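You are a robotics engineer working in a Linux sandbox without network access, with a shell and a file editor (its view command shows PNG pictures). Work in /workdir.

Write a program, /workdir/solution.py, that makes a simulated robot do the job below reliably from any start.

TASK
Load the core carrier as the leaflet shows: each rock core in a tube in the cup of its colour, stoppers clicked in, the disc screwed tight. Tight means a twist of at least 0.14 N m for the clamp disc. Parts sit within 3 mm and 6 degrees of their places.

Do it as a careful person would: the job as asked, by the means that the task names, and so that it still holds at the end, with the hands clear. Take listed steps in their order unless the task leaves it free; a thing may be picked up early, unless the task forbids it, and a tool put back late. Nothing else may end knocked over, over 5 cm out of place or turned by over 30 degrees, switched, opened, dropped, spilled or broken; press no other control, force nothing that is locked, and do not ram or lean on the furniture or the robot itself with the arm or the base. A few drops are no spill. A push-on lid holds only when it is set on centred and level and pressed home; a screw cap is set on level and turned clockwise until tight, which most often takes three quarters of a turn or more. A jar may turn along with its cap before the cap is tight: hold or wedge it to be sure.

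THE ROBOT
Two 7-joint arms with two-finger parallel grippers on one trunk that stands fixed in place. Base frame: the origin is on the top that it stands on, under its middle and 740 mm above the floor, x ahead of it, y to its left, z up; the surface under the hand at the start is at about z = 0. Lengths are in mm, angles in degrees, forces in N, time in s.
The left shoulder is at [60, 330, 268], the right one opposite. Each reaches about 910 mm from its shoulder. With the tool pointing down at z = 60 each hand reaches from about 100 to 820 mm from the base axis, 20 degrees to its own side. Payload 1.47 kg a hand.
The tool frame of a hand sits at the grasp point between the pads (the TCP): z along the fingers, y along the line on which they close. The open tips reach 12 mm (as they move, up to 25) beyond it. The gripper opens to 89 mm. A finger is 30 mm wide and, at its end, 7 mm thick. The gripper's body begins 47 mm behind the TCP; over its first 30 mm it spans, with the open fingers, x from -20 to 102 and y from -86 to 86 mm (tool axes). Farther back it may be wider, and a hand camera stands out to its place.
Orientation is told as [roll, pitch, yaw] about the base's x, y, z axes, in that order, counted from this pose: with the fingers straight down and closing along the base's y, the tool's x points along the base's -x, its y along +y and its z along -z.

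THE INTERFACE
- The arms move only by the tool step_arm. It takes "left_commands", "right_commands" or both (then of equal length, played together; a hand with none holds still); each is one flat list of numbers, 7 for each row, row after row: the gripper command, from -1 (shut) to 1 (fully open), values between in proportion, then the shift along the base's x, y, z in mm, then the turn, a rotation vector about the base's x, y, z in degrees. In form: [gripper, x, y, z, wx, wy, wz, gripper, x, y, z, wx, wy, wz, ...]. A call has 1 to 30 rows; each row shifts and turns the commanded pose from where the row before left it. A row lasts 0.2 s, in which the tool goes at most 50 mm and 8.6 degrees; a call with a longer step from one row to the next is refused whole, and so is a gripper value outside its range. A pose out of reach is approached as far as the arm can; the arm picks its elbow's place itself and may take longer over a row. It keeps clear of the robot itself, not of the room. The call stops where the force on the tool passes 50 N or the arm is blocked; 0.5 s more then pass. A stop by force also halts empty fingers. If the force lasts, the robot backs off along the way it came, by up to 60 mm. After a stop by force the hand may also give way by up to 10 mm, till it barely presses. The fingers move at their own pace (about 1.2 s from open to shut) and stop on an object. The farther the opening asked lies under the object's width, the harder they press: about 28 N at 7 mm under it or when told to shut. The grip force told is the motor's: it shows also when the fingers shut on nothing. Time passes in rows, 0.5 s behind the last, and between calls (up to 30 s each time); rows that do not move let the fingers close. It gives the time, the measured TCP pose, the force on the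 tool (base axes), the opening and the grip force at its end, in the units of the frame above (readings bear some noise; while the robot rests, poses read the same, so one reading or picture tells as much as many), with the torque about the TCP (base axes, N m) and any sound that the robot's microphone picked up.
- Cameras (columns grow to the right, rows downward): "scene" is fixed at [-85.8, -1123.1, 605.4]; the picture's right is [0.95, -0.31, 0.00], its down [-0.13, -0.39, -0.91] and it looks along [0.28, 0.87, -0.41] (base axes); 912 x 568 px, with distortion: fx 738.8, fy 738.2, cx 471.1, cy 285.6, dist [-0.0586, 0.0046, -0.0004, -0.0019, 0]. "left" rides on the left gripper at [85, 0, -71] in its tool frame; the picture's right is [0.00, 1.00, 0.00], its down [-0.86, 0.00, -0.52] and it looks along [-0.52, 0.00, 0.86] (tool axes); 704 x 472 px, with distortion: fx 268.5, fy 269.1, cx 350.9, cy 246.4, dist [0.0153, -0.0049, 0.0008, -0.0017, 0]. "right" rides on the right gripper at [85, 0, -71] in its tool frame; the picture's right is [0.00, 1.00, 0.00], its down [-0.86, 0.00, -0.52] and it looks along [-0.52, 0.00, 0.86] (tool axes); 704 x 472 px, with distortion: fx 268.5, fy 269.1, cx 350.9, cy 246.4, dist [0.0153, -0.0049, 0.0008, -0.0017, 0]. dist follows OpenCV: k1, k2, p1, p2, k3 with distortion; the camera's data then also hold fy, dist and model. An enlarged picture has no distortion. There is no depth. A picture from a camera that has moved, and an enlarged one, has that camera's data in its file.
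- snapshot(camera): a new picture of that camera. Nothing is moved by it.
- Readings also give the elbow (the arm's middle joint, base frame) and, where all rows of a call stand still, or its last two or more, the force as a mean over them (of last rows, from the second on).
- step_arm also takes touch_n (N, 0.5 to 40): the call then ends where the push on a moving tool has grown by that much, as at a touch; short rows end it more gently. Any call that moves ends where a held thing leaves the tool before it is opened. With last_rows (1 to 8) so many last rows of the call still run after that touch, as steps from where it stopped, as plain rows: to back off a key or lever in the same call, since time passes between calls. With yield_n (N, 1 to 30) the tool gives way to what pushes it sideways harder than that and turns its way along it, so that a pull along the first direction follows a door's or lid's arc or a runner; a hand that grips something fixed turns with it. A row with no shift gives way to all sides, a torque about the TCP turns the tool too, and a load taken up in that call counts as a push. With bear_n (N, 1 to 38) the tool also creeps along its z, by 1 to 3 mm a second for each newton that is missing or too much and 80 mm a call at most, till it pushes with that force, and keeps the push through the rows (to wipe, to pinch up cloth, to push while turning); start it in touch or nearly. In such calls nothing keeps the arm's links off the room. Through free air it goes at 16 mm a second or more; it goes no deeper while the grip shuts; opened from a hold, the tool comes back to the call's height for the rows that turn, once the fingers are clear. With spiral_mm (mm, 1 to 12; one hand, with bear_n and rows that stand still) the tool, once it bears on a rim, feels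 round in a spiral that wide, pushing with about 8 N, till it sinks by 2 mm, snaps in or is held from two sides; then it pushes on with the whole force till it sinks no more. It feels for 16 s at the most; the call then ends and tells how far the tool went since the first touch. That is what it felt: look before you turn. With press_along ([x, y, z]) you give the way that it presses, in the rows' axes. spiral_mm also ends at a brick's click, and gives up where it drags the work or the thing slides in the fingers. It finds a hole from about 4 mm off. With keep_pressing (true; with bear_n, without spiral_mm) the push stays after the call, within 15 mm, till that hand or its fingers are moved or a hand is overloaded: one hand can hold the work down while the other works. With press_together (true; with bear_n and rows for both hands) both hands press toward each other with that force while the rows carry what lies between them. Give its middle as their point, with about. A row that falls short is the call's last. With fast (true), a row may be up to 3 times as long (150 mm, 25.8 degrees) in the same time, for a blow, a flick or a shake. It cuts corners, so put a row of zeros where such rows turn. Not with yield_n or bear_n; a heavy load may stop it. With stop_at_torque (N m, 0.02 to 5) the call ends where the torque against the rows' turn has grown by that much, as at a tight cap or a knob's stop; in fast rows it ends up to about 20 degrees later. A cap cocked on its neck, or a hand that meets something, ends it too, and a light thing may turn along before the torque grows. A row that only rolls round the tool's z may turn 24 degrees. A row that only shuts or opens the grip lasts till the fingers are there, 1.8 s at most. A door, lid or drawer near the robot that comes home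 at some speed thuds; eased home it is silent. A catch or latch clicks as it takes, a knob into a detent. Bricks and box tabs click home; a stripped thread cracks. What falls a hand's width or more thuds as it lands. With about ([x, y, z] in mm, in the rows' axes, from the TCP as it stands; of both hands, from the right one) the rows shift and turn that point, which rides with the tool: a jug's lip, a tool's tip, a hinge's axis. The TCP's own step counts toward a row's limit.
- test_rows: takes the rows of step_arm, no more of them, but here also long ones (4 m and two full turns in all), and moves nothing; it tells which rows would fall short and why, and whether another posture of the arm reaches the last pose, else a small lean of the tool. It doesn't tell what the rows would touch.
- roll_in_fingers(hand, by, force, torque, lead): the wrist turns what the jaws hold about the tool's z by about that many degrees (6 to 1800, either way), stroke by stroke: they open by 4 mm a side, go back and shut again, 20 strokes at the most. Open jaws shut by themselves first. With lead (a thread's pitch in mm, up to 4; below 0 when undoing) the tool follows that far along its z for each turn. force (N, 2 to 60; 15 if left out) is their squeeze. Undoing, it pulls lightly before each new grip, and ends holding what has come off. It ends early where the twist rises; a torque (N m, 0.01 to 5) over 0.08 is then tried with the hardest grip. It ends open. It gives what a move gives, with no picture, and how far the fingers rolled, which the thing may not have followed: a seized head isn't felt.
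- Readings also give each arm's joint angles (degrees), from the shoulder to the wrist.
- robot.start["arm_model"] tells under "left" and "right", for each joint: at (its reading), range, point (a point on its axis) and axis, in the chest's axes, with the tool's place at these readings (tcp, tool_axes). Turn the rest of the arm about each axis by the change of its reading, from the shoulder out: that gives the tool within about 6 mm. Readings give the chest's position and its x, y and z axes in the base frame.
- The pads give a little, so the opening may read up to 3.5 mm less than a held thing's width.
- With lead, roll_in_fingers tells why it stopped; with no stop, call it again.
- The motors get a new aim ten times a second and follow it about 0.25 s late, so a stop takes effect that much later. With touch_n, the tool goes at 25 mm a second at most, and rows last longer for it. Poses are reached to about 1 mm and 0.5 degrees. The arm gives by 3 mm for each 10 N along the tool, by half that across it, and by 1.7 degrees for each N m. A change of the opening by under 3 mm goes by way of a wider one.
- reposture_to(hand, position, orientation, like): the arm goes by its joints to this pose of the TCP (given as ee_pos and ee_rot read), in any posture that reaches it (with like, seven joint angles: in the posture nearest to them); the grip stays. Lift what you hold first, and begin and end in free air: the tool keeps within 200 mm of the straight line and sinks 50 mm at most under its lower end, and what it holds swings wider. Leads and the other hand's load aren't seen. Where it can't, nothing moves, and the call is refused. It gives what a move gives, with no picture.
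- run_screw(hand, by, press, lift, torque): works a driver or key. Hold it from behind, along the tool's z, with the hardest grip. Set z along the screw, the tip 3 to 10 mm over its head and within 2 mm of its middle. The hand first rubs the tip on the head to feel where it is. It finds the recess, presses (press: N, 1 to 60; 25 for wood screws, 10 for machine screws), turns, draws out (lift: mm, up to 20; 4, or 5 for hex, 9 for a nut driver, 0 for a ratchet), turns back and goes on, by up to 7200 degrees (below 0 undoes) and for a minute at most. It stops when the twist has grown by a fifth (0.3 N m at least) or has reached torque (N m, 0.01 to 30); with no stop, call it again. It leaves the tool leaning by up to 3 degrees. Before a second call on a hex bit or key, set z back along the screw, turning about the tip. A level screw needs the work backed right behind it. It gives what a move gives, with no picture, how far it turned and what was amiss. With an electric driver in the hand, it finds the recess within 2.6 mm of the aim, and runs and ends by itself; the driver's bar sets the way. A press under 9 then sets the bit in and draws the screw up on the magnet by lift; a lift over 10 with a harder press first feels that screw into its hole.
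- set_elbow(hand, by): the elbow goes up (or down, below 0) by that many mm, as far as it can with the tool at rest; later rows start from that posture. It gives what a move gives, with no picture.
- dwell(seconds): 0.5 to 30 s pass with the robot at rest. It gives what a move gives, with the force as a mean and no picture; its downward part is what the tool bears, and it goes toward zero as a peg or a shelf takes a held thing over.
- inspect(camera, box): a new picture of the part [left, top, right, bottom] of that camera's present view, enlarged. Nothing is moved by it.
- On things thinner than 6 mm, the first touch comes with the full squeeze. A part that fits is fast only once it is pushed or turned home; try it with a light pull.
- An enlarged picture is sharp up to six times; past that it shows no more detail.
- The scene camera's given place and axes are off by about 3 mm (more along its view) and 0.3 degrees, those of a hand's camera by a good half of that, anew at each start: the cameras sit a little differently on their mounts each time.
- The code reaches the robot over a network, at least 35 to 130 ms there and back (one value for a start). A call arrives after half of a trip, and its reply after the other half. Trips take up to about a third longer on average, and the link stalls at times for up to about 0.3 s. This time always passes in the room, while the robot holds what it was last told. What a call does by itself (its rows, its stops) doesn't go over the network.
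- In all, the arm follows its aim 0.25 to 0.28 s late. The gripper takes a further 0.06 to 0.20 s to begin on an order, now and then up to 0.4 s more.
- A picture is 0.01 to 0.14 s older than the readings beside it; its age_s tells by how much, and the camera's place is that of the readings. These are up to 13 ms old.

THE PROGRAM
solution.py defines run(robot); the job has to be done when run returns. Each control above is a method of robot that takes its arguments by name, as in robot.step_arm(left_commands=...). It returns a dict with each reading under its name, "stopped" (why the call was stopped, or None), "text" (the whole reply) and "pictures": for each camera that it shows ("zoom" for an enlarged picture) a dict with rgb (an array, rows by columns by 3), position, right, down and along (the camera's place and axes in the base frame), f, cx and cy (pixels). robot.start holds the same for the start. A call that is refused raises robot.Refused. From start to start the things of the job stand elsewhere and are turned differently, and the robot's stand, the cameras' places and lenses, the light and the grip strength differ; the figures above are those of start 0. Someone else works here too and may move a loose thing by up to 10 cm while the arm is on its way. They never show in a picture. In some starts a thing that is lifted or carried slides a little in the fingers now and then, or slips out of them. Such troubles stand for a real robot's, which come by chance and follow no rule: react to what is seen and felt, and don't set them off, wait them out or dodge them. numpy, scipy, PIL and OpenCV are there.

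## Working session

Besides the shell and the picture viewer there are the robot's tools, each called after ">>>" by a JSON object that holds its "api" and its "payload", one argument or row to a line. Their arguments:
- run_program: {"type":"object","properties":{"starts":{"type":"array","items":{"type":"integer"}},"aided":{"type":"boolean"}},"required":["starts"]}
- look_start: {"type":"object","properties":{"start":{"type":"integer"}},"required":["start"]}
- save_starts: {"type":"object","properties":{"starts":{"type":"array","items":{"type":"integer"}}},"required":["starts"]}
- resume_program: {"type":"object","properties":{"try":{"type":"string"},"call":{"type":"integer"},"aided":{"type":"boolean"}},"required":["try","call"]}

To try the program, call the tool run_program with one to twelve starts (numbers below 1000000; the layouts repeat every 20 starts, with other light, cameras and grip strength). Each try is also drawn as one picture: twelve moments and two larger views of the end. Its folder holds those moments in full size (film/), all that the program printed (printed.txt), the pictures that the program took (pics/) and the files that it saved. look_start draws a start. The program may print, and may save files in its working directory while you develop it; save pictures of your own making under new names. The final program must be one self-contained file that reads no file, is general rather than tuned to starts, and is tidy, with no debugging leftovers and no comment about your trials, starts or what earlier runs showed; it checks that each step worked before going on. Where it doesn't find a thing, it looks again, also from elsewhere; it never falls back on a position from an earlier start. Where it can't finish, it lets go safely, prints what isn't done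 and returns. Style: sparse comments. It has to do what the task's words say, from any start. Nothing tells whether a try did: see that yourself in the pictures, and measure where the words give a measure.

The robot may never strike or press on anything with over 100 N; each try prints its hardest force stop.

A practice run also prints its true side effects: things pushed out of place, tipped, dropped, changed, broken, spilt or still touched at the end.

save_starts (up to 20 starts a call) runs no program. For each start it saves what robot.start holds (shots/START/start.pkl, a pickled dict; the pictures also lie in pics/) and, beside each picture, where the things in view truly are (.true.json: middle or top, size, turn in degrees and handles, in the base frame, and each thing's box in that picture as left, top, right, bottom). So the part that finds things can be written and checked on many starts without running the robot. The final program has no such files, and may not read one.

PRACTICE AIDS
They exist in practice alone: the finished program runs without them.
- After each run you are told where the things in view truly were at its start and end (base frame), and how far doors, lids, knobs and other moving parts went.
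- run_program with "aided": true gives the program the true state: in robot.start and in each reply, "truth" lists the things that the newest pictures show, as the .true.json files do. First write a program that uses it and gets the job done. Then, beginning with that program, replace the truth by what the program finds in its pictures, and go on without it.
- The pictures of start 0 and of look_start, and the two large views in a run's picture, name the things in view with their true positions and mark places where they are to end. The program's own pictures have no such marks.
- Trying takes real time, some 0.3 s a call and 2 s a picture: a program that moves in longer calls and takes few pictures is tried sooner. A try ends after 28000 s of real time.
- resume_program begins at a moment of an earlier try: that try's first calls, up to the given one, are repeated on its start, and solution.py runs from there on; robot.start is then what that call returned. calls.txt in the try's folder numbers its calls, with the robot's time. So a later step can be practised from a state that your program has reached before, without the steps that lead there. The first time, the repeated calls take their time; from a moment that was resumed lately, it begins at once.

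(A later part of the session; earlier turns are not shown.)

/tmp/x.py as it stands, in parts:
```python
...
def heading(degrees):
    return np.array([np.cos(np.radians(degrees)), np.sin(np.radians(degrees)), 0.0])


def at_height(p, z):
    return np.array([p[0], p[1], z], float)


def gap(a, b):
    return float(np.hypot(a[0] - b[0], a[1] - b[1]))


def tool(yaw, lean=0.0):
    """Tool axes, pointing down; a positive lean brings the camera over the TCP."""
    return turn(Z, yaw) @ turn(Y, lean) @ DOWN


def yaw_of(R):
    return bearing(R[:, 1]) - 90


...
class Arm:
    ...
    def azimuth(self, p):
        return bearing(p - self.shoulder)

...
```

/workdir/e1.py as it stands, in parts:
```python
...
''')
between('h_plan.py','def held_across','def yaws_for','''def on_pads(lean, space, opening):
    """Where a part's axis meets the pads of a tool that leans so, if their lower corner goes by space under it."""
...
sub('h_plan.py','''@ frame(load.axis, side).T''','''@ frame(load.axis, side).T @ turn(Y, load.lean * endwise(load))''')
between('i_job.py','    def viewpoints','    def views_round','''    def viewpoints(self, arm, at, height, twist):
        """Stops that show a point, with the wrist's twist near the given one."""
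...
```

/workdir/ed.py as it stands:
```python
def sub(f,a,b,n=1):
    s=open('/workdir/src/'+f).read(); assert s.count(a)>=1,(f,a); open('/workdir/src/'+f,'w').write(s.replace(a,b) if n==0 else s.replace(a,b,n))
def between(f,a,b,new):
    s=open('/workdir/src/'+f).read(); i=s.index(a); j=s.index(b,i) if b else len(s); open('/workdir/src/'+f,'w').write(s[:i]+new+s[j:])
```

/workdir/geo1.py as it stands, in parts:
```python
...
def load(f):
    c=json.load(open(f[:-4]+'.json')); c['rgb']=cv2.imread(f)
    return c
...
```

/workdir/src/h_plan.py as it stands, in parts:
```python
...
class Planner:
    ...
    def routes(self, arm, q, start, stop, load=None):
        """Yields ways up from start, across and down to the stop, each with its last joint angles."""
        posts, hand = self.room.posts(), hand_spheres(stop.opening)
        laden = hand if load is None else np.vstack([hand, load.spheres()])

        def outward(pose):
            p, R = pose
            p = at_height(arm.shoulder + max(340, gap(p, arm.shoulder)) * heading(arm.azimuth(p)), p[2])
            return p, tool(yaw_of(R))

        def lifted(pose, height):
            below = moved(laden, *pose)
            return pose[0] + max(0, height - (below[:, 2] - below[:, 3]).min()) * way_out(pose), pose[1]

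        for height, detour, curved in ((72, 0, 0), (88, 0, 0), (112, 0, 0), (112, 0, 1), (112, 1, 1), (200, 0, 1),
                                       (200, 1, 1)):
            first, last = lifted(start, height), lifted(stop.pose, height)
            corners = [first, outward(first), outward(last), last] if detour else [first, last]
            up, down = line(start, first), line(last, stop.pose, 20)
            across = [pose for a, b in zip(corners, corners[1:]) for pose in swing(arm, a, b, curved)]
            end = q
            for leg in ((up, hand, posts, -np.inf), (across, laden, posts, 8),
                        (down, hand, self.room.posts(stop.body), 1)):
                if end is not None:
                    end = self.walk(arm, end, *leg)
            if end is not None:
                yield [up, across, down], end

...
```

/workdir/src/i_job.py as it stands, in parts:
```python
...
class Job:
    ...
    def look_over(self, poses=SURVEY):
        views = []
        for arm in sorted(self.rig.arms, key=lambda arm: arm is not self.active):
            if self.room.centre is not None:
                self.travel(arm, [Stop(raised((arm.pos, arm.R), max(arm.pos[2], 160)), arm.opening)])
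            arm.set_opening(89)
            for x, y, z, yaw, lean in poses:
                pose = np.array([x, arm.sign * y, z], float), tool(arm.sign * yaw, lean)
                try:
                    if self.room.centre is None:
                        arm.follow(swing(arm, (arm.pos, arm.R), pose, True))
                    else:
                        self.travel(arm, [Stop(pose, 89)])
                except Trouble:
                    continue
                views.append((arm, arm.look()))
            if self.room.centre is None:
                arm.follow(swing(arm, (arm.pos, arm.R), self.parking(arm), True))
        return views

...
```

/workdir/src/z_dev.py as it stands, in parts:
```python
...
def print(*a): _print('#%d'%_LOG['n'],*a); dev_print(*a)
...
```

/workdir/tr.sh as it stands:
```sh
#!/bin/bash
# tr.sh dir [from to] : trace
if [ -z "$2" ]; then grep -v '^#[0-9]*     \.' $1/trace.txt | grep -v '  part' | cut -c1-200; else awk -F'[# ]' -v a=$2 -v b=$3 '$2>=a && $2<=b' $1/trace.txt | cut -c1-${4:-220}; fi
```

>>> {"api": "run_program", "payload": {
  "starts": [78,79,67,73,70,72],
  "aided": true
}}

```text
start 78: the program ran to its end; ended at 2355 s after 1884 calls; force stops 0; side effects: none; picture: runs/043_start78/film.png
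truly, at the start (base frame, mm): core tube middle [148.0, 154.0, 29.0], turned -141.0 degrees; core tube middle [293.0, 251.0, 29.0], turned -98.0 degrees; core tube middle [327.0, 142.0, 29.0], turned -10.0 degrees; white rock core middle [167.0, 49.0, 22.0], turned 62.0 degrees; core tube middle [380.0, 363.0, 29.0], turned 116.0 degrees; green rock core middle [173.0, -30.0, 22.0], turned -159.0 degrees; tube stopper middle [244.0, 118.0, 10.0], turned -61.0 degrees; tube stopper middle [287.0, -98.0, 10.0], turned 71.0 degrees; tube stopper middle [276.0, -177.0, 10.0], turned -98.0 degrees; clamp disc middle [266.0, -279.0, 12.0], turned 102.0 degrees; core carrier leaflet middle [534.0, 37.0, 133.0], turned -93.0 degrees
truly, at the end (base frame, mm): core tube middle [300.0, -25.0, 35.0], turned -110.0 degrees; red rock core middle [300.0, -24.0, 32.0], turned -132.0 degrees; core tube middle [249.0, 26.0, 35.0], turned -128.0 degrees; black rock core middle [301.0, 25.0, 32.0], turned -26.0 degrees; core tube middle [249.0, -26.0, 35.0], turned 88.0 degrees; white rock core middle [249.0, 25.0, 32.0], turned 79.0 degrees; core tube middle [301.0, 25.0, 35.0], turned -101.0 degrees; green rock core middle [250.0, -26.0, 32.0], turned -179.0 degrees; tube stopper middle [301.0, 25.0, 67.0], turned -116.0 degrees; tube stopper middle [249.0, -26.0, 67.0], turned -101.0 degrees; tube stopper middle [249.0, 26.0, 67.0], turned 146.0 degrees; clamp disc middle [275.0, 0.0, 88.0], turned 132.0 degrees
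#92 Trying again: DEV dropped tube 132 before
#153 STUDY tube [299. 122.  14.] tilt 90 0.48 tube err [ 0.5 -0.2 -0.1] 90
#173 Trying again: DEV dropped tube 167 before
#232 STUDY tube [257. 217.  14.] tilt 90 0.51 tube err [ 0.   1.  -0.1] 90
#408 STUDY tube [307. 226.  14.] tilt 90 0.55 tube err [ 0.3  0.  -0.1] 90
#539 Trying again: DEV dropped red 252 before
#602 STUDY red [  52. -110.   10.] tilt 90 0.6 red err [ 0.5  0.  -0.3] 90
#659 Trying again: the red is not between the fingers
#732 STUDY red [ -27. -158.    9.] tilt 90 0.78 red err [-0.   0.2 -1.1] 90
#737 Trying again: reposture_to was refused: it found no way there; nothing moved
#796 Trying again: DEV dropped red 101 before
#858 STUDY red [ 285. -141.   10.] tilt 90 0.76 red err [-0.6  0.1 -0.3] 90
#905 STUDY red [ 385. -224.   10.] tilt 90 0.67 red err [-0.  -0.  -0.2] 90
#980 Trying again: DEV dropped stopper 123 before
#1074 Trying again: DEV dropped stopper 128 before
#1126 Trying again: the stopper is not as it was
#1144 STUDY stopper [ 337. -154.   10.] tilt 180 0.68 stopper err [-0.2  0.4 -0.4] 180
#1163 Trying again: DEV dropped stopper 93 before
#1215 Trying again: the stopper is not as it was
#1238 STUDY stopper [193. -68.  10.] tilt 180 0.59 stopper err [ 0.5  0.5 -0.4] 180
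#1292 Trying again: DEV dropped stopper 132 before
#1356 Trying again: the stopper is not as it was
#1374 STUDY stopper [231. 219.  10.] tilt 180 0.53 stopper err [ 0.8 -0.8 -0.4] 180
#1416 STUDY stopper [ 359. -177.   14.] tilt 90 0.53 stopper err [-0.1  0.   0.5] 90
#1461 STUDY stopper [285. 174.  15.] tilt 90 0.57 stopper err [-0.3  0.3 -0.5] 90
#1508 Trying again: DEV dropped stopper 76 before
#1560 Trying again: the stopper is not as it was
#1581 STUDY stopper [281. 174.  10.] tilt 180 0.63 stopper err [-0.1  0.6 -0.4] 180
#1624 STUDY stopper [286. 175.  15.] tilt 90 0.52 stopper err [0.  0.4 0.5] 90
#1783 STUDY stopper [ 360. -175.   14.] tilt 90 0.55 stopper err [-0.4  0.4  0.5] 90
#1883 The carrier is loaded and clamped.
#1883 END {'black': 3, 'white': 3, 'green': 3, 'red': 3} True 2355.4 cpu 311

start 79: the program ran to its end; ended at 2317 s after 1795 calls; force stops 0; side effects: none; picture: runs/043_start79/film.png
truly, at the start (base frame, mm): core tube middle [90.0, -132.0, 29.0], turned -167.0 degrees; red rock core middle [290.0, -254.0, 22.0], turned 63.0 degrees; core tube middle [326.0, -168.0, 29.0], turned 76.0 degrees; black rock core middle [258.0, -31.0, 22.0], turned -68.0 degrees; core tube middle [132.0, -244.0, 29.0], turned -23.0 degrees; white rock core middle [172.0, -473.0, 22.0], turned 75.0 degrees; core tube middle [351.0, 117.0, 29.0], turned -78.0 degrees; green rock core middle [48.0, -224.0, 22.0], turned 175.0 degrees; tube stopper middle [-23.0, -123.0, 10.0], turned -160.0 degrees; tube stopper middle [219.0, 149.0, 10.0], turned 91.0 degrees; tube stopper middle [234.0, 53.0, 10.0], turned 141.0 degrees; tube stopper middle [112.0, 113.0, 10.0], turned -124.0 degrees; clamp disc middle [218.0, -347.0, 12.0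], turned 166.0 degrees; core carrier leaflet middle [511.0, -171.0, 133.0], turned -90.0 degrees
truly, at the end (base frame, mm): core tube middle [251.0, -175.0, 35.0], turned 178.0 degrees; red rock core middle [250.0, -176.0, 32.0], turned 82.0 degrees; core tube middle [199.0, -125.0, 35.0], turned 86.0 degrees; core tube middle [199.0, -175.0, 35.0], turned -65.0 degrees; white rock core middle [199.0, -125.0, 32.0], turned 21.0 degrees; core tube middle [251.0, -125.0, 35.0], turned -153.0 degrees; tube stopper middle [199.0, -175.0, 67.0], turned 117.0 degrees; tube stopper middle [251.0, -175.0, 67.0], turned -76.0 degrees; tube stopper middle [199.0, -125.0, 67.0], turned -64.0 degrees; clamp disc middle [225.0, -150.0, 88.0], turned -135.0 degrees
#94 Trying again: DEV dropped tube 86 before
#286 Trying again: DEV dropped black 94 before
#345 STUDY black [287.  -6.  10.] tilt 90 0.66 black err [-0.3 -0.  -0.3] 90
#395 Trying again: DEV dropped white 271 before
#466 STUDY white [ 209. -421.   10.] tilt 90 0.47 white err [-0.5 -0.3 -0.2] 90
#518 Trying again: DEV dropped black 151 before
#577 STUDY black [348. -26.  10.] tilt 90 0.74 black err [-1.  -0.7 -0.2] 90
#621 Trying again: DEV dropped black 138 before
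#680 STUDY black [372.  42.  10.] tilt 90 0.75 black err [-0.8 -0.7 -0.3] 90
#755 STUDY black [361.  49.  10.] tilt 90 0.75 black err [-0.5  0.2 -0.2] 90
#833 STUDY black [359.  49.   9.] tilt 91 0.79 black err [-0.2 -0.7 -1. ] 90
#970 STUDY white [333.  -2.  10.] tilt 90 0.77 white err [-0.7 -0.6 -0.2] 90
#1113 Trying again: DEV dropped green 75 before
#1171 STUDY green [ 136. -131.   10.] tilt 90 0.65 green err [-0.4 -0.8 -0.2] 90
#1214 STUDY green [335.  99.  10.] tilt 90 0.64 green err [-0.2 -0.6 -0.2] 90
#1329 Trying again: DEV dropped stopper 182 before
#1381 Trying again: the stopper is not as it was
#1399 STUDY stopper [ 365. -134.   14.] tilt 90 0.58 stopper err [-0.9 -0.8 -0.5] 90
#1419 Trying again: DEV dropped stopper 241 before
#1505 Trying again: the stopper is not as it was
#1525 STUDY stopper [197. 154.  10.] tilt 180 0.65 stopper err [-1.  -0.3 -0.4] 180
#1567 STUDY stopper [259. 121.  14.] tilt 90 0.57 stopper err [-0.3 -0.5 -0.5] 90
#1667 STUDY stopper [336.  25.  14.] tilt 90 0.56 stopper err [-0.1 -0.  -0.5] 90
#1795 The carrier is loaded and clamped.
#1795 END {'black': 3, 'white': 3, 'green': 3, 'red': 3} True 2317.3 cpu 258

start 67: the program ran to its end; ended at 1812 s after 1352 calls; force stops 0; side effects: none; picture: runs/043_start67/film.png
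truly, at the start (base frame, mm): core tube middle [353.0, 171.0, 29.0], turned 84.0 degrees; red rock core middle [54.0, -144.0, 22.0], turned -60.0 degrees; core tube middle [337.0, 90.0, 29.0], turned 85.0 degrees; black rock core middle [259.0, -139.0, 22.0], turned -29.0 degrees; core tube middle [182.0, 332.0, 29.0], turned 74.0 degrees; white rock core middle [155.0, 78.0, 22.0], turned -155.0 degrees; core tube middle [385.0, 248.0, 29.0], turned -22.0 degrees; green rock core middle [153.0, -154.0, 22.0], turned 156.0 degrees; tube stopper middle [307.0, 415.0, 10.0], turned -123.0 degrees; tube stopper middle [262.0, 214.0, 10.0], turned 170.0 degrees; tube stopper middle [212.0, 94.0, 10.0], turned -107.0 degrees; tube stopper middle [149.0, -77.0, 10.0], turned 75.0 degrees; clamp disc middle [233.0, -307.0, 12.0], turned -162.0 degrees; core carrier leaflet middle [540.0, -36.0, 133.0], turned -92.0 degrees
truly, at the end (base frame, mm): core tube middle [300.0, -25.0, 35.0], turned -168.0 degrees; red rock core middle [299.0, -26.0, 32.0], turned -104.0 degrees; core tube middle [249.0, -25.0, 35.0], turned 85.0 degrees; black rock core middle [300.0, 25.0, 32.0], turned -22.0 degrees; core tube middle [300.0, 25.0, 35.0], turned -31.0 degrees; white rock core middle [248.0, 26.0, 32.0], turned -130.0 degrees; core tube middle [249.0, 25.0, 35.0], turned -82.0 degrees; tube stopper middle [300.0, 25.0, 67.0], turned 139.0 degrees; tube stopper middle [249.0, -25.0, 67.0], turned 136.0 degrees; tube stopper middle [300.0, -25.0, 67.0], turned -77.0 degrees; tube stopper middle [249.0, 25.0, 67.0], turned 105.0 degrees; clamp disc middle [275.0, 0.0, 88.0], turned -115.0 degrees
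#123 Trying again: DEV dropped tube 155 before
#184 STUDY tube [351. 213.  14.] tilt 90 0.47 tube err [ 0.1 -0.1 -0.1] 90
#234 Trying again: DEV dropped tube 244 before
#293 STUDY tube [220. 377.  14.] tilt 90 0.52 tube err [-0.   0.2 -0.1] 90
#296 Trying again: the right hand is hemmed in
#299 Trying again: the right hand is hemmed in
#303 Trying again: the right hand is hemmed in
#307 Trying again: the right hand is hemmed in
#317 Trying again: the right hand is hemmed in
#374 Trying again: DEV dropped tube 159 before
#433 STUDY tube [308. 129.  14.] tilt 90 0.5 tube err [-1.1 -0.4 -0.1] 90
#461 Trying again: the spot on the table is taken
#469 Trying again: the spot on the table is taken
#502 Trying again: DEV dropped tube 27 before
#567 STUDY tube [ 215. -136.   14.] tilt 90 0.46 tube err [-0.4  0.3 -0.1] 90
#586 Trying again: the tube slipped out of the fingers
#645 STUDY tube [358. 105.  14.] tilt 90 0.56 tube err [-0.2 -1.1 -0.1] 90
#893 Trying again: DEV dropped red 54 before
#953 STUDY red [ 234. -158.   10.] tilt 90 0.63 red err [ 0.2 -0.2 -0.2] 90
#1004 Trying again: the red slipped out of the fingers
#1154 Trying again: DEV dropped stopper 289 before
#1236 Trying again: the stopper is not as it was
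#1252 STUDY stopper [299. 262.  13.] tilt 58 0.57 stopper err [-0.  -0.4  0.2] 56
#1352 The carrier is loaded and clamped.
#1352 END {'black': 3, 'white': 3, 'green': 3, 'red': 3} True 1812.0 cpu 228

start 73: the program ran to its end; ended at 923 s after 718 calls; force stops 0; side effects: none; picture: runs/043_start73/film.png
truly, at the start (base frame, mm): core tube middle [190.0, -5.0, 29.0], turned 31.0 degrees; red rock core middle [323.0, -290.0, 22.0], turned -129.0 degrees; core tube middle [392.0, 89.0, 29.0], turned 62.0 degrees; black rock core middle [309.0, -25.0, 22.0], turned 92.0 degrees; core tube middle [227.0, 117.0, 29.0], turned -93.0 degrees; white rock core middle [252.0, -206.0, 22.0], turned -153.0 degrees; core tube middle [267.0, 31.0, 29.0], turned -19.0 degrees; green rock core middle [323.0, -175.0, 22.0], turned -131.0 degrees; tube stopper middle [118.0, 166.0, 10.0], turned 156.0 degrees; tube stopper middle [394.0, 169.0, 10.0], turned -21.0 degrees; tube stopper middle [427.0, 4.0, 10.0], turned 45.0 degrees; tube stopper middle [134.0, 40.0, 10.0], turned 28.0 degrees; clamp disc middle [306.0, -427.0, 12.0], turned 91.0 degrees; core carrier leaflet middle [566.0, -66.0, 133.0], turned -89.0 degrees
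truly, at the end (base frame, mm): core tube middle [301.0, -125.0, 35.0], turned 91.0 degrees; red rock core middle [300.0, -125.0, 32.0], turned 154.0 degrees; core tube middle [249.0, -74.0, 35.0], turned -28.0 degrees; black rock core middle [300.0, -75.0, 32.0], turned 95.0 degrees; core tube middle [250.0, -126.0, 35.0], turned -122.0 degrees; white rock core middle [250.0, -75.0, 32.0], turned -142.0 degrees; core tube middle [300.0, -74.0, 35.0], turned -34.0 degrees; green rock core middle [249.0, -125.0, 32.0], turned -146.0 degrees; tube stopper middle [261.0, 125.0, 10.0], turned -174.0 degrees; tube stopper middle [250.0, -126.0, 67.0], turned -126.0 degrees; tube stopper middle [300.0, -75.0, 67.0], turned -3.0 degrees; clamp disc middle [306.0, -427.0, 12.0], turned 91.0 degrees
#274 Trying again: DEV dropped red 83 before
#333 STUDY red [ 316. -270.   10.] tilt 90 0.76 red err [-0.4 -0.5 -0.2] 90
#409 STUDY red [ 261. -250.   10.] tilt 90 0.68 red err [-0.2 -0.4 -0.2] 90
#489 Trying again: DEV dropped stopper 50 before
#548 CARRIER SEARCH ['stopper']
#718 Not done: stopper in the white cup, stopper in the red cup, disc screwed tight
#718 END {'black': 3, 'white': 2, 'green': 3, 'red': 2} False 923.4 cpu 117

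start 70: the program ran to its end; ended at 1850 s after 1446 calls; force stops 0; side effects: none; picture: runs/043_start70/film.png
truly, at the start (base frame, mm): core tube middle [177.0, 273.0, 29.0], turned 142.0 degrees; red rock core middle [249.0, 159.0, 22.0], turned 167.0 degrees; core tube middle [198.0, 214.0, 29.0], turned -64.0 degrees; black rock core middle [299.0, 125.0, 22.0], turned 171.0 degrees; core tube middle [239.0, 437.0, 29.0], turned -117.0 degrees; white rock core middle [269.0, -75.0, 22.0], turned 32.0 degrees; core tube middle [195.0, -65.0, 29.0], turned 78.0 degrees; green rock core middle [429.0, -25.0, 22.0], turned -62.0 degrees; tube stopper middle [303.0, 297.0, 10.0], turned 103.0 degrees; tube stopper middle [301.0, 352.0, 10.0], turned 31.0 degrees; tube stopper middle [383.0, 48.0, 10.0], turned -72.0 degrees; tube stopper middle [340.0, 220.0, 10.0], turned -68.0 degrees; clamp disc middle [285.0, -292.0, 12.0], turned 10.0 degrees; core carrier leaflet middle [570.0, 57.0, 133.0], turned -91.0 degrees
truly, at the end (base frame, mm): core tube middle [249.0, 24.0, 35.0], turned 36.0 degrees; red rock core middle [301.0, 24.0, 32.0], turned 99.0 degrees; core tube middle [300.0, 76.0, 35.0], turned -152.0 degrees; black rock core middle [300.0, 76.0, 32.0], turned 134.0 degrees; core tube middle [300.0, 25.0, 35.0], turned 168.0 degrees; white rock core middle [249.0, 76.0, 32.0], turned 33.0 degrees; core tube middle [249.0, 76.0, 35.0], turned 84.0 degrees; green rock core middle [249.0, 23.0, 32.0], turned -157.0 degrees; tube stopper middle [249.0, 76.0, 67.0], turned 101.0 degrees; tube stopper middle [249.0, 24.0, 67.0], turned -103.0 degrees; tube stopper middle [300.0, 76.0, 67.0], turned -72.0 degrees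; tube stopper middle [300.0, 25.0, 67.0], turned 20.0 degrees; clamp disc middle [275.0, 50.0, 88.0], turned 24.0 degrees
#94 Trying again: DEV dropped tube 175 before
#339 Trying again: DEV dropped green 104 before
#400 STUDY green [363. -30.  10.] tilt 90 0.61 green err [-0.4  0.1 -0.2] 90
#422 Trying again: DEV dropped red 144 before
#508 STUDY red [ 97. 227.  10.] tilt 90 0.63 red err [-0.6 -0.9 -0.3] 90
#550 STUDY green [359. -99.  10.] tilt 90 0.57 green err [-0.7 -0.1 -0.2] 90
#675 STUDY red [ 259. -100.   10.] tilt 90 0.55 red err [-0.6  0.4 -0.2] 90
#721 Trying again: DEV dropped red 132 before
#784 STUDY red [ 211. -129.   10.] tilt 90 0.62 red err [-0.4  0.2 -0.2] 90
#830 Trying again: DEV dropped red 156 before
#893 STUDY red [234. -95.  10.] tilt 90 0.8 red err [-0.7  0.  -0.3] 90
#1010 Trying again: DEV dropped stopper 170 before
#1067 Trying again: the stopper is not as it was
#1085 STUDY stopper [373. 182.  10.] tilt 180 0.63 stopper err [-0.   0.1 -0.4] 180
#1105 Trying again: DEV dropped stopper 136 before
#1158 Trying again: the stopper is not as it was
#1181 STUDY stopper [390. 213.  13.] tilt 58 0.53 stopper err [-0.6 -0.5  0.2] 56
#1301 STUDY stopper [392. 184.  10.] tilt 180 0.65 stopper err [-0.8  0.4 -0.4] 180
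#1301 Trying again: the stopper is not as it was
#1345 STUDY stopper [334. 224.  14.] tilt 90 0.56 stopper err [-0.2 -0.3 -0.5] 90
#1445 The carrier is loaded and clamped.
#1445 END {'black': 3, 'white': 3, 'green': 3, 'red': 3} True 1850.5 cpu 185

start 72: the program ran to its end; ended at 2100 s after 1622 calls; force stops 0; side effects: none; picture: runs/043_start72/film.png
truly, at the start (base frame, mm): core tube middle [374.0, 135.0, 29.0], turned -21.0 degrees; red rock core middle [452.0, -86.0, 22.0], turned 53.0 degrees; core tube middle [461.0, 93.0, 29.0], turned 34.0 degrees; black rock core middle [107.0, 20.0, 22.0], turned -96.0 degrees; core tube middle [152.0, -142.0, 29.0], turned 175.0 degrees; white rock core middle [409.0, 1.0, 22.0], turned -120.0 degrees; core tube middle [181.0, 160.0, 29.0], turned -36.0 degrees; green rock core middle [205.0, -180.0, 22.0], turned 72.0 degrees; tube stopper middle [166.0, 253.0, 10.0], turned 56.0 degrees; tube stopper middle [359.0, 267.0, 10.0], turned -168.0 degrees; tube stopper middle [185.0, 8.0, 10.0], turned 139.0 degrees; clamp disc middle [291.0, -75.0, 12.0], turned -65.0 degrees; core carrier leaflet middle [607.0, 29.0, 133.0], turned -92.0 degrees
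truly, at the end (base frame, mm): core tube middle [299.0, 25.0, 35.0], turned -21.0 degrees; red rock core middle [351.0, 24.0, 32.0], turned 121.0 degrees; core tube middle [351.0, 75.0, 35.0], turned 49.0 degrees; black rock core middle [350.0, 75.0, 32.0], turned -118.0 degrees; core tube middle [300.0, 75.0, 35.0], turned -109.0 degrees; core tube middle [350.0, 24.0, 35.0], turned -65.0 degrees; tube stopper middle [300.0, 75.0, 67.0], turned 57.0 degrees; tube stopper middle [350.0, 24.0, 67.0], turned -94.0 degrees; tube stopper middle [299.0, 25.0, 67.0], turned -49.0 degrees; tube stopper middle [351.0, 75.0, 67.0], turned 140.0 degrees; clamp disc middle [325.0, 50.0, 88.0], turned -42.0 degrees
#182 Trying again: DEV dropped tube 213 before
#243 STUDY tube [237. 190.  14.] tilt 90 0.54 tube err [ 0.3  0.6 -0.1] 90
#365 Trying again: DEV dropped red 151 before
#426 STUDY red [466. -64.  10.] tilt 90 0.69 red err [ 0.3  0.5 -0.2] 90
#445 Trying again: DEV dropped green 227 before
#506 STUDY green [ 227. -160.   10.] tilt 90 0.72 green err [ 0.5 -0.3 -0.2] 90
#525 Trying again: DEV dropped black 109 before
#585 STUDY black [218.  42.  10.] tilt 90 0.74 black err [ 1.3  0.1 -0.2] 90
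#639 Trying again: DEV dropped green 167 before
#700 STUDY green [ 362. -226.   10.] tilt 90 0.69 green err [ 0.7  0.1 -0.2] 90
#844 Trying again: the red has tipped in the fingers
#871 STUDY red [456. -79.   9.] tilt 90 0.71 red err [ 1.3  0.7 -0.9] 90
#956 Trying again: DEV dropped stopper 102 before
#1015 Trying again: DEV dropped stopper 242 before
#1112 Trying again: DEV dropped stopper 82 before
#1169 Trying again: the stopper is not as it was
#1187 STUDY stopper [452. 382.  10.] tilt 180 0.56 stopper err [ 0.1 -0.  -0.4] 180
#1293 Trying again: DEV dropped stopper 151 before
#1346 Trying again: the stopper is not as it was
#1364 STUDY stopper [342. 255.  10.] tilt 180 0.59 stopper err [ 0.1 -0.3 -0.4] 180
#1413 STUDY stopper [ 461. -127.   14.] tilt 90 0.57 stopper err [ 1.4  0.4 -0.5] 90
#1463 STUDY stopper [337. 225.  14.] tilt 90 0.57 stopper err [ 0.6  0.8 -0.5] 90
#1622 The carrier is loaded and clamped.
#1622 END {'black': 3, 'white': 3, 'green': 3, 'red': 3} True 2100.0 cpu 221
```

```bash
cd /workdir; ./tr.sh runs/043_start67 288 325 200 | grep -v "  part\|STATE" | head -40; ./tr.sh runs/043_start73 | awk -F'[# ]' '$2>=486 && $2<=575' | grep -v "STATE\|room" | cut -c1-250 | head; ./tr.sh runs/043_start78 730 742 200| grep -v "  part\|STATE"; python - <<'E'
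import json
J=json.load(open('/workdir/runs/043_start73/views.json'))
S=set()
for e in J:
    if e['n']>489:
        for t in e['truth']:
            if t['name']=='tube stopper': S.add((tuple(round(x/3)*3 for x in t['centre']),t.get('tilt')))
print(S)
E
ls runs/043_start73/film | tail -3
```

```text
#290     . step_a r 6  380.40 [247.1 361.8 121.8] [  0.1   0.1 -27.8] F [ 0.7  0.6 -0.4] 88.9 [ 67  73  41  24 -39  88 -70]  
#291     . step_a r 1  381.70 [246.8 362.  122.8] [  0.2   0.1 -27.6] F [ 0.2 -0.3  1. ] 88.9 [ 68  73  39  23 -37  89 -71]  
#292     . step_a r 1  382.70 [246.9 361.9 122.5] [  0.1   0.  -27.6] F [-0.6  0.  -0.9] 88.9 [ 68  73  39  23 -37  89 -71]  
#293 recognise tube [220.   376.46  13.95] [('tube', 90, 0.52), ('tube', 90, 0.27), ('white', 90, 0.27), ('white', 90, 0.08)]
#293 free 89.41 [220.12 377.24  13.43] 0.57
#293 STUDY tube [220. 377.  14.] tilt 90 0.52 tube err [-0.   0.2 -0.1] 90
#294   test right 19 (row 4: the arm would meet the other arm; short by 47.0 mm and 2.0 degrees; another postur
#295   test right 19 (row 4: the arm would meet the other arm; short by 47.0 mm and 2.0 degrees; another postur
#296     . step_a r 3  389.40 [246.9 361.9 122.5] [  0.1   0.  -27.6] F [ 0.   0.5 -1.1] 88.9 [ 68  73  39  23 -37  89 -71]  
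#296 Trying again: the right hand is hemmed in
#297   test right 19 (row 4: the arm would meet the other arm; short by 47.0 mm and 2.0 degrees; another postur
#298   test right 19 (row 4: the arm would meet the other arm; short by 47.0 mm and 2.0 degrees; another postur
#299     . step_a r 3  396.10 [246.9 360.7 128.8] [  0.1   0.  -28. ] F [0.1 0.7 0.4] 88.3 [ 68  69  28  27 -27  86 -71]  
#299 Trying again: the right hand is hemmed in
#300   test right 19 (row 4: the arm would meet the other arm; short by 55.0 mm and 2.0 degrees; another postur
#301   test right 19 (row 4: the arm would meet the other arm; short by 55.0 mm and 2.0 degrees; another postur
#302   test right 19 (row 4: the arm would meet the other arm; short by 55.0 mm and 2.0 degrees; another postur
#303     . step_a r 3  402.60 [247.5 359.  142.5] [  0.2   0.  -28. ] F [-1.  -0.6  0.5] 88.8 [ 71  68  14  26 -13  86 -74]  
#303 Trying again: the right hand is hemmed in
#304   test right 19 (row 3: the arm would meet the other arm; short by 9.0 mm and 0.0 degrees; another posture
#305   test right 19 (row 3: the arm would meet the other arm; short by 9.0 mm and 0.0 degrees; another posture
#306   test right 19 (row 3: the arm would meet the other arm; short by 9.0 mm and 0.0 degrees; another posture
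#307     . step_a r 2  407.50 [247.6 357.3 152.5] [  0.3  -0.1 -28.1] F [ 0.2 -0.2  0. ] 88.4 [ 72  66   9  27  -9  87 -75]  
#307 Trying again: the right hand is hemmed in
#308   test right 5 (row 2: the arm is stretched; short by 9.0 mm and 0.0 degrees; no clear posture reaches th
#309   test right 5 (row 2: the arm is stretched; short by 9.0 mm and 0.0 degrees; no clear posture reaches th
#310   test right 5 (row 3: the arm is stretched; short by 6.0 mm and 0.0 degrees; no clear posture reaches th
#311   test right 5 (row 1: the arm is stretched; short by 6.0 mm and 0.0 degrees; no clear posture reaches th
#313     . step_a r 6 {'touch_n': 4} 415.10 [249.1 345.2 194.5] [  0.5   0.1 -28. ] F [ 0.3 -0.1  0.4] 88.7 [ 71  59  10  33  -9  88 -75]  
#314   test right 19 (row 4: the arm would meet the other arm; short by 53.0 mm and 2.0 degrees; another postur
#315   test right 19 (row 4: the arm would meet the other arm; short by 53.0 mm and 2.0 degrees; another postur
#316   test right 19 (row 4: the arm would meet the other arm; short by 53.0 mm and 2.0 degrees; another postur
#317     . step_a r 1  416.60 [249.  344.5 200. ] [  0.5   0.1 -28.1] F [-0.1  0.9  0.5] 88.7 [ 72  60  10  31  -9  89 -75]  
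#317 Trying again: the right hand is hemmed in
#318   test right 5 (row 2: the arm is stretched; short by 10.0 mm and 0.0 degrees; no clear posture reaches t
#319   test right 5 (row 1: the arm is stretched; short by 5.0 mm and 0.0 degrees; no clear posture reaches th
#320   test right 5 (row 3: the arm is stretched; short by 9.0 mm and 0.0 degrees; no clear posture reaches th
#321   test right 5 (row 1: the arm is stretched; short by 5.0 mm and 0.0 degrees; no clear posture reaches th
#323     . step_a r 6 {'touch_n': 4} 423.50 [249.2 332.5 239.4] [  0.4   0.  -28.1] F [-0.4 -0.4  0. ] 88.7 [ 73  59   6  25  -5  96 -77]  
#325     . step_a r 30  430.40 [ 286.9 -453.7  292.8] [  0.    0.1 -60.7] F [0.3 0.7 0.2] 88.7 [  36  -64  -38  140  -34   97 -107]  
#489 Trying again: DEV dropped stopper 50 before
#530 PARTS {'stopper': 1}
#530 fallen stopper []
#548 CARRIER SEARCH ['stopper']
#548 astray stopper [([300.0, -126.0, 57.0], 163, np.float64(0.18)), ([250.0, -125.0, 56.0], 164, np.float64(0.15)), ([250.0, -77.0, 52.0], 170, np.float64(0.12)), ([249.0, -126.0, 53.0], 6, np.float6
#564 recognise stopper [ 299.99 -125.7    56.59] []
#564 astray stopper [([300.0, -125.0, 55.0], 179, np.float64(0.12)), ([310.0, -105.0, 53.0], 30, np.float64(0.05)), ([312.0, -103.0, 71.0], 56, np.float64(0.04)), ([316.0, -104.0, 70.0], 122, np.float
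#564 free 162.07 [ 299.82 -126.14   56.3 ] 0.13
#564 STUDY nothing 0.13
#730     . step_a l 1  881.10 [ -27.  -158.1  119.5] [ -0.1   0.2 -40.4] F [-0.5  0.8 -0.5] 88.8 [  75   14   26  120   -8   48 -115]  
#731     . step_a l 1  881.90 [ -27.1 -158.3  119.5] [ -0.1   0.2 -40.3] F [ 0.   0.1 -0.2] 88.8 [  75   14   26  120   -8   48 -114]  
#732 recognise red [ -27.42 -158.77    9.75] [('red', 90, 0.52), ('red', 90, 0.52), ('red', 0, 0.07)]
#732 free 90.38 [ -27.03 -157.76    8.93] 0.78
#732 STUDY red [ -27. -158.    9.] tilt 90 0.78 red err [-0.   0.2 -1.1] 90
#732 option left red [  -5.34 -161.45    9.08] -3.60 [ 0.77  0.   -0.64] -9.65 False False
#732 option left red [  -5.34 -161.45    9.08] -4.10 [-0.64  0.   -0.77] -189.65 False False
#733   test left 17 (row 2: the arm would meet the other arm; short by 15.0 mm and 1.0 degrees; another postur
#734   test left 18 (row 2: the arm would meet the other arm; short by 13.0 mm and 1.0 degrees; another postur
#735   test left 18 (row 2: the arm would meet the other arm; short by 39.0 mm and 0.0 degrees; another postur
#736   test left 19 (row 2: the arm would meet the other arm; short by 39.0 mm and 0.0 degrees; another postur
#737     . step_a l 3  885.60 [ -27.3 -158.6  175.5] [ -0.1   0.2 -40.3] F [-0.2  0.4  0. ] 88.8 [  74    9   27  116   -5   56 -117]  
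#737 Trying again: reposture_to was refused: it found no way there; nothing moved
#737 option left red [  -5.34 -161.45    9.08] -3.60 [ 0.77  0.   -0.64] -9.65 False False
#737 option left red [  -5.34 -161.45    9.08] -4.10 [-0.64  0.   -0.77] -189.65 False False
#738   test left 17 (row 2: the arm would meet the other arm; short by 44.0 mm and 4.0 degrees; another postur
#739   test left 18 (row 3: the arm would meet the other arm; short by 84.0 mm and 8.0 degrees; another postur
#740   test left 17 (row 1: the arm would meet the other arm; short by 39.0 mm and 0.0 degrees; another postur
#741   test left 18 (row 1: the arm would meet the other arm; short by 39.0 mm and 0.0 degrees; another postur
#742     . step_a l 1  888.20 [ -27.4 -158.6  175.3] [ -0.1   0.2 -40.3] F [-0.4  0.7  0.4] 88.8 [  74    9   27  116   -5   56 -117]  
{((132, 39, 9), 0), ((300, -75, 66), 0), ((135, 39, 9), 0), ((249, -126, 66), 0), ((117, 165, 9), 0), ((249, -123, 87), 1), ((393, 168, 9), 0), ((-123, -282, 15), 90), ((300, -75, 87), 0), ((258, 126, 75), 0)}
09_679s.png
10_800s.png
11_923s.png
```

```bash
cd /workdir && python - <<'E'
from ed import *
sub('i_job.py','''        views = []
        for arm in sorted(self.rig.arms, key=lambda arm: abs(gap(arm.shoulder, at) - 430) - 100 * (arm is self.active)):
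''','''        def effort(arm):
            reach = gap(arm.shoulder, at)
            return max(reach - 430, (430 - reach) / 2) - 100 * (arm is self.active)

        views = []
        for arm in sorted(self.rig.arms, key=effort):
''')
sub('h_plan.py','''        def outward(pose):
            p, R = pose
            p = at_height(arm.shoulder + max(340, gap(p, arm.shoulder)) * heading(arm.azimuth(p)), p[2])
            return p, tool(yaw_of(R))
''','''        def at_ease(pose):
            p, R = pose
            reach = np.clip(gap(p, arm.shoulder), 340, 540)
            return at_height(arm.shoulder + reach * heading(arm.azimuth(p)), p[2]), tool(yaw_of(R))
''')
sub('h_plan.py','outward(first), outward(last)','at_ease(first), at_ease(last)')
E
sed -i 's/^DROP=.*/DROP=(.35,.35,.3,.6); DROP_AT=(40,300); SEED=6; ABORT=3/' src/z_dev.py && ./build.sh && python mock.py | wc -l
```

```text
2054 solution.py
22
```

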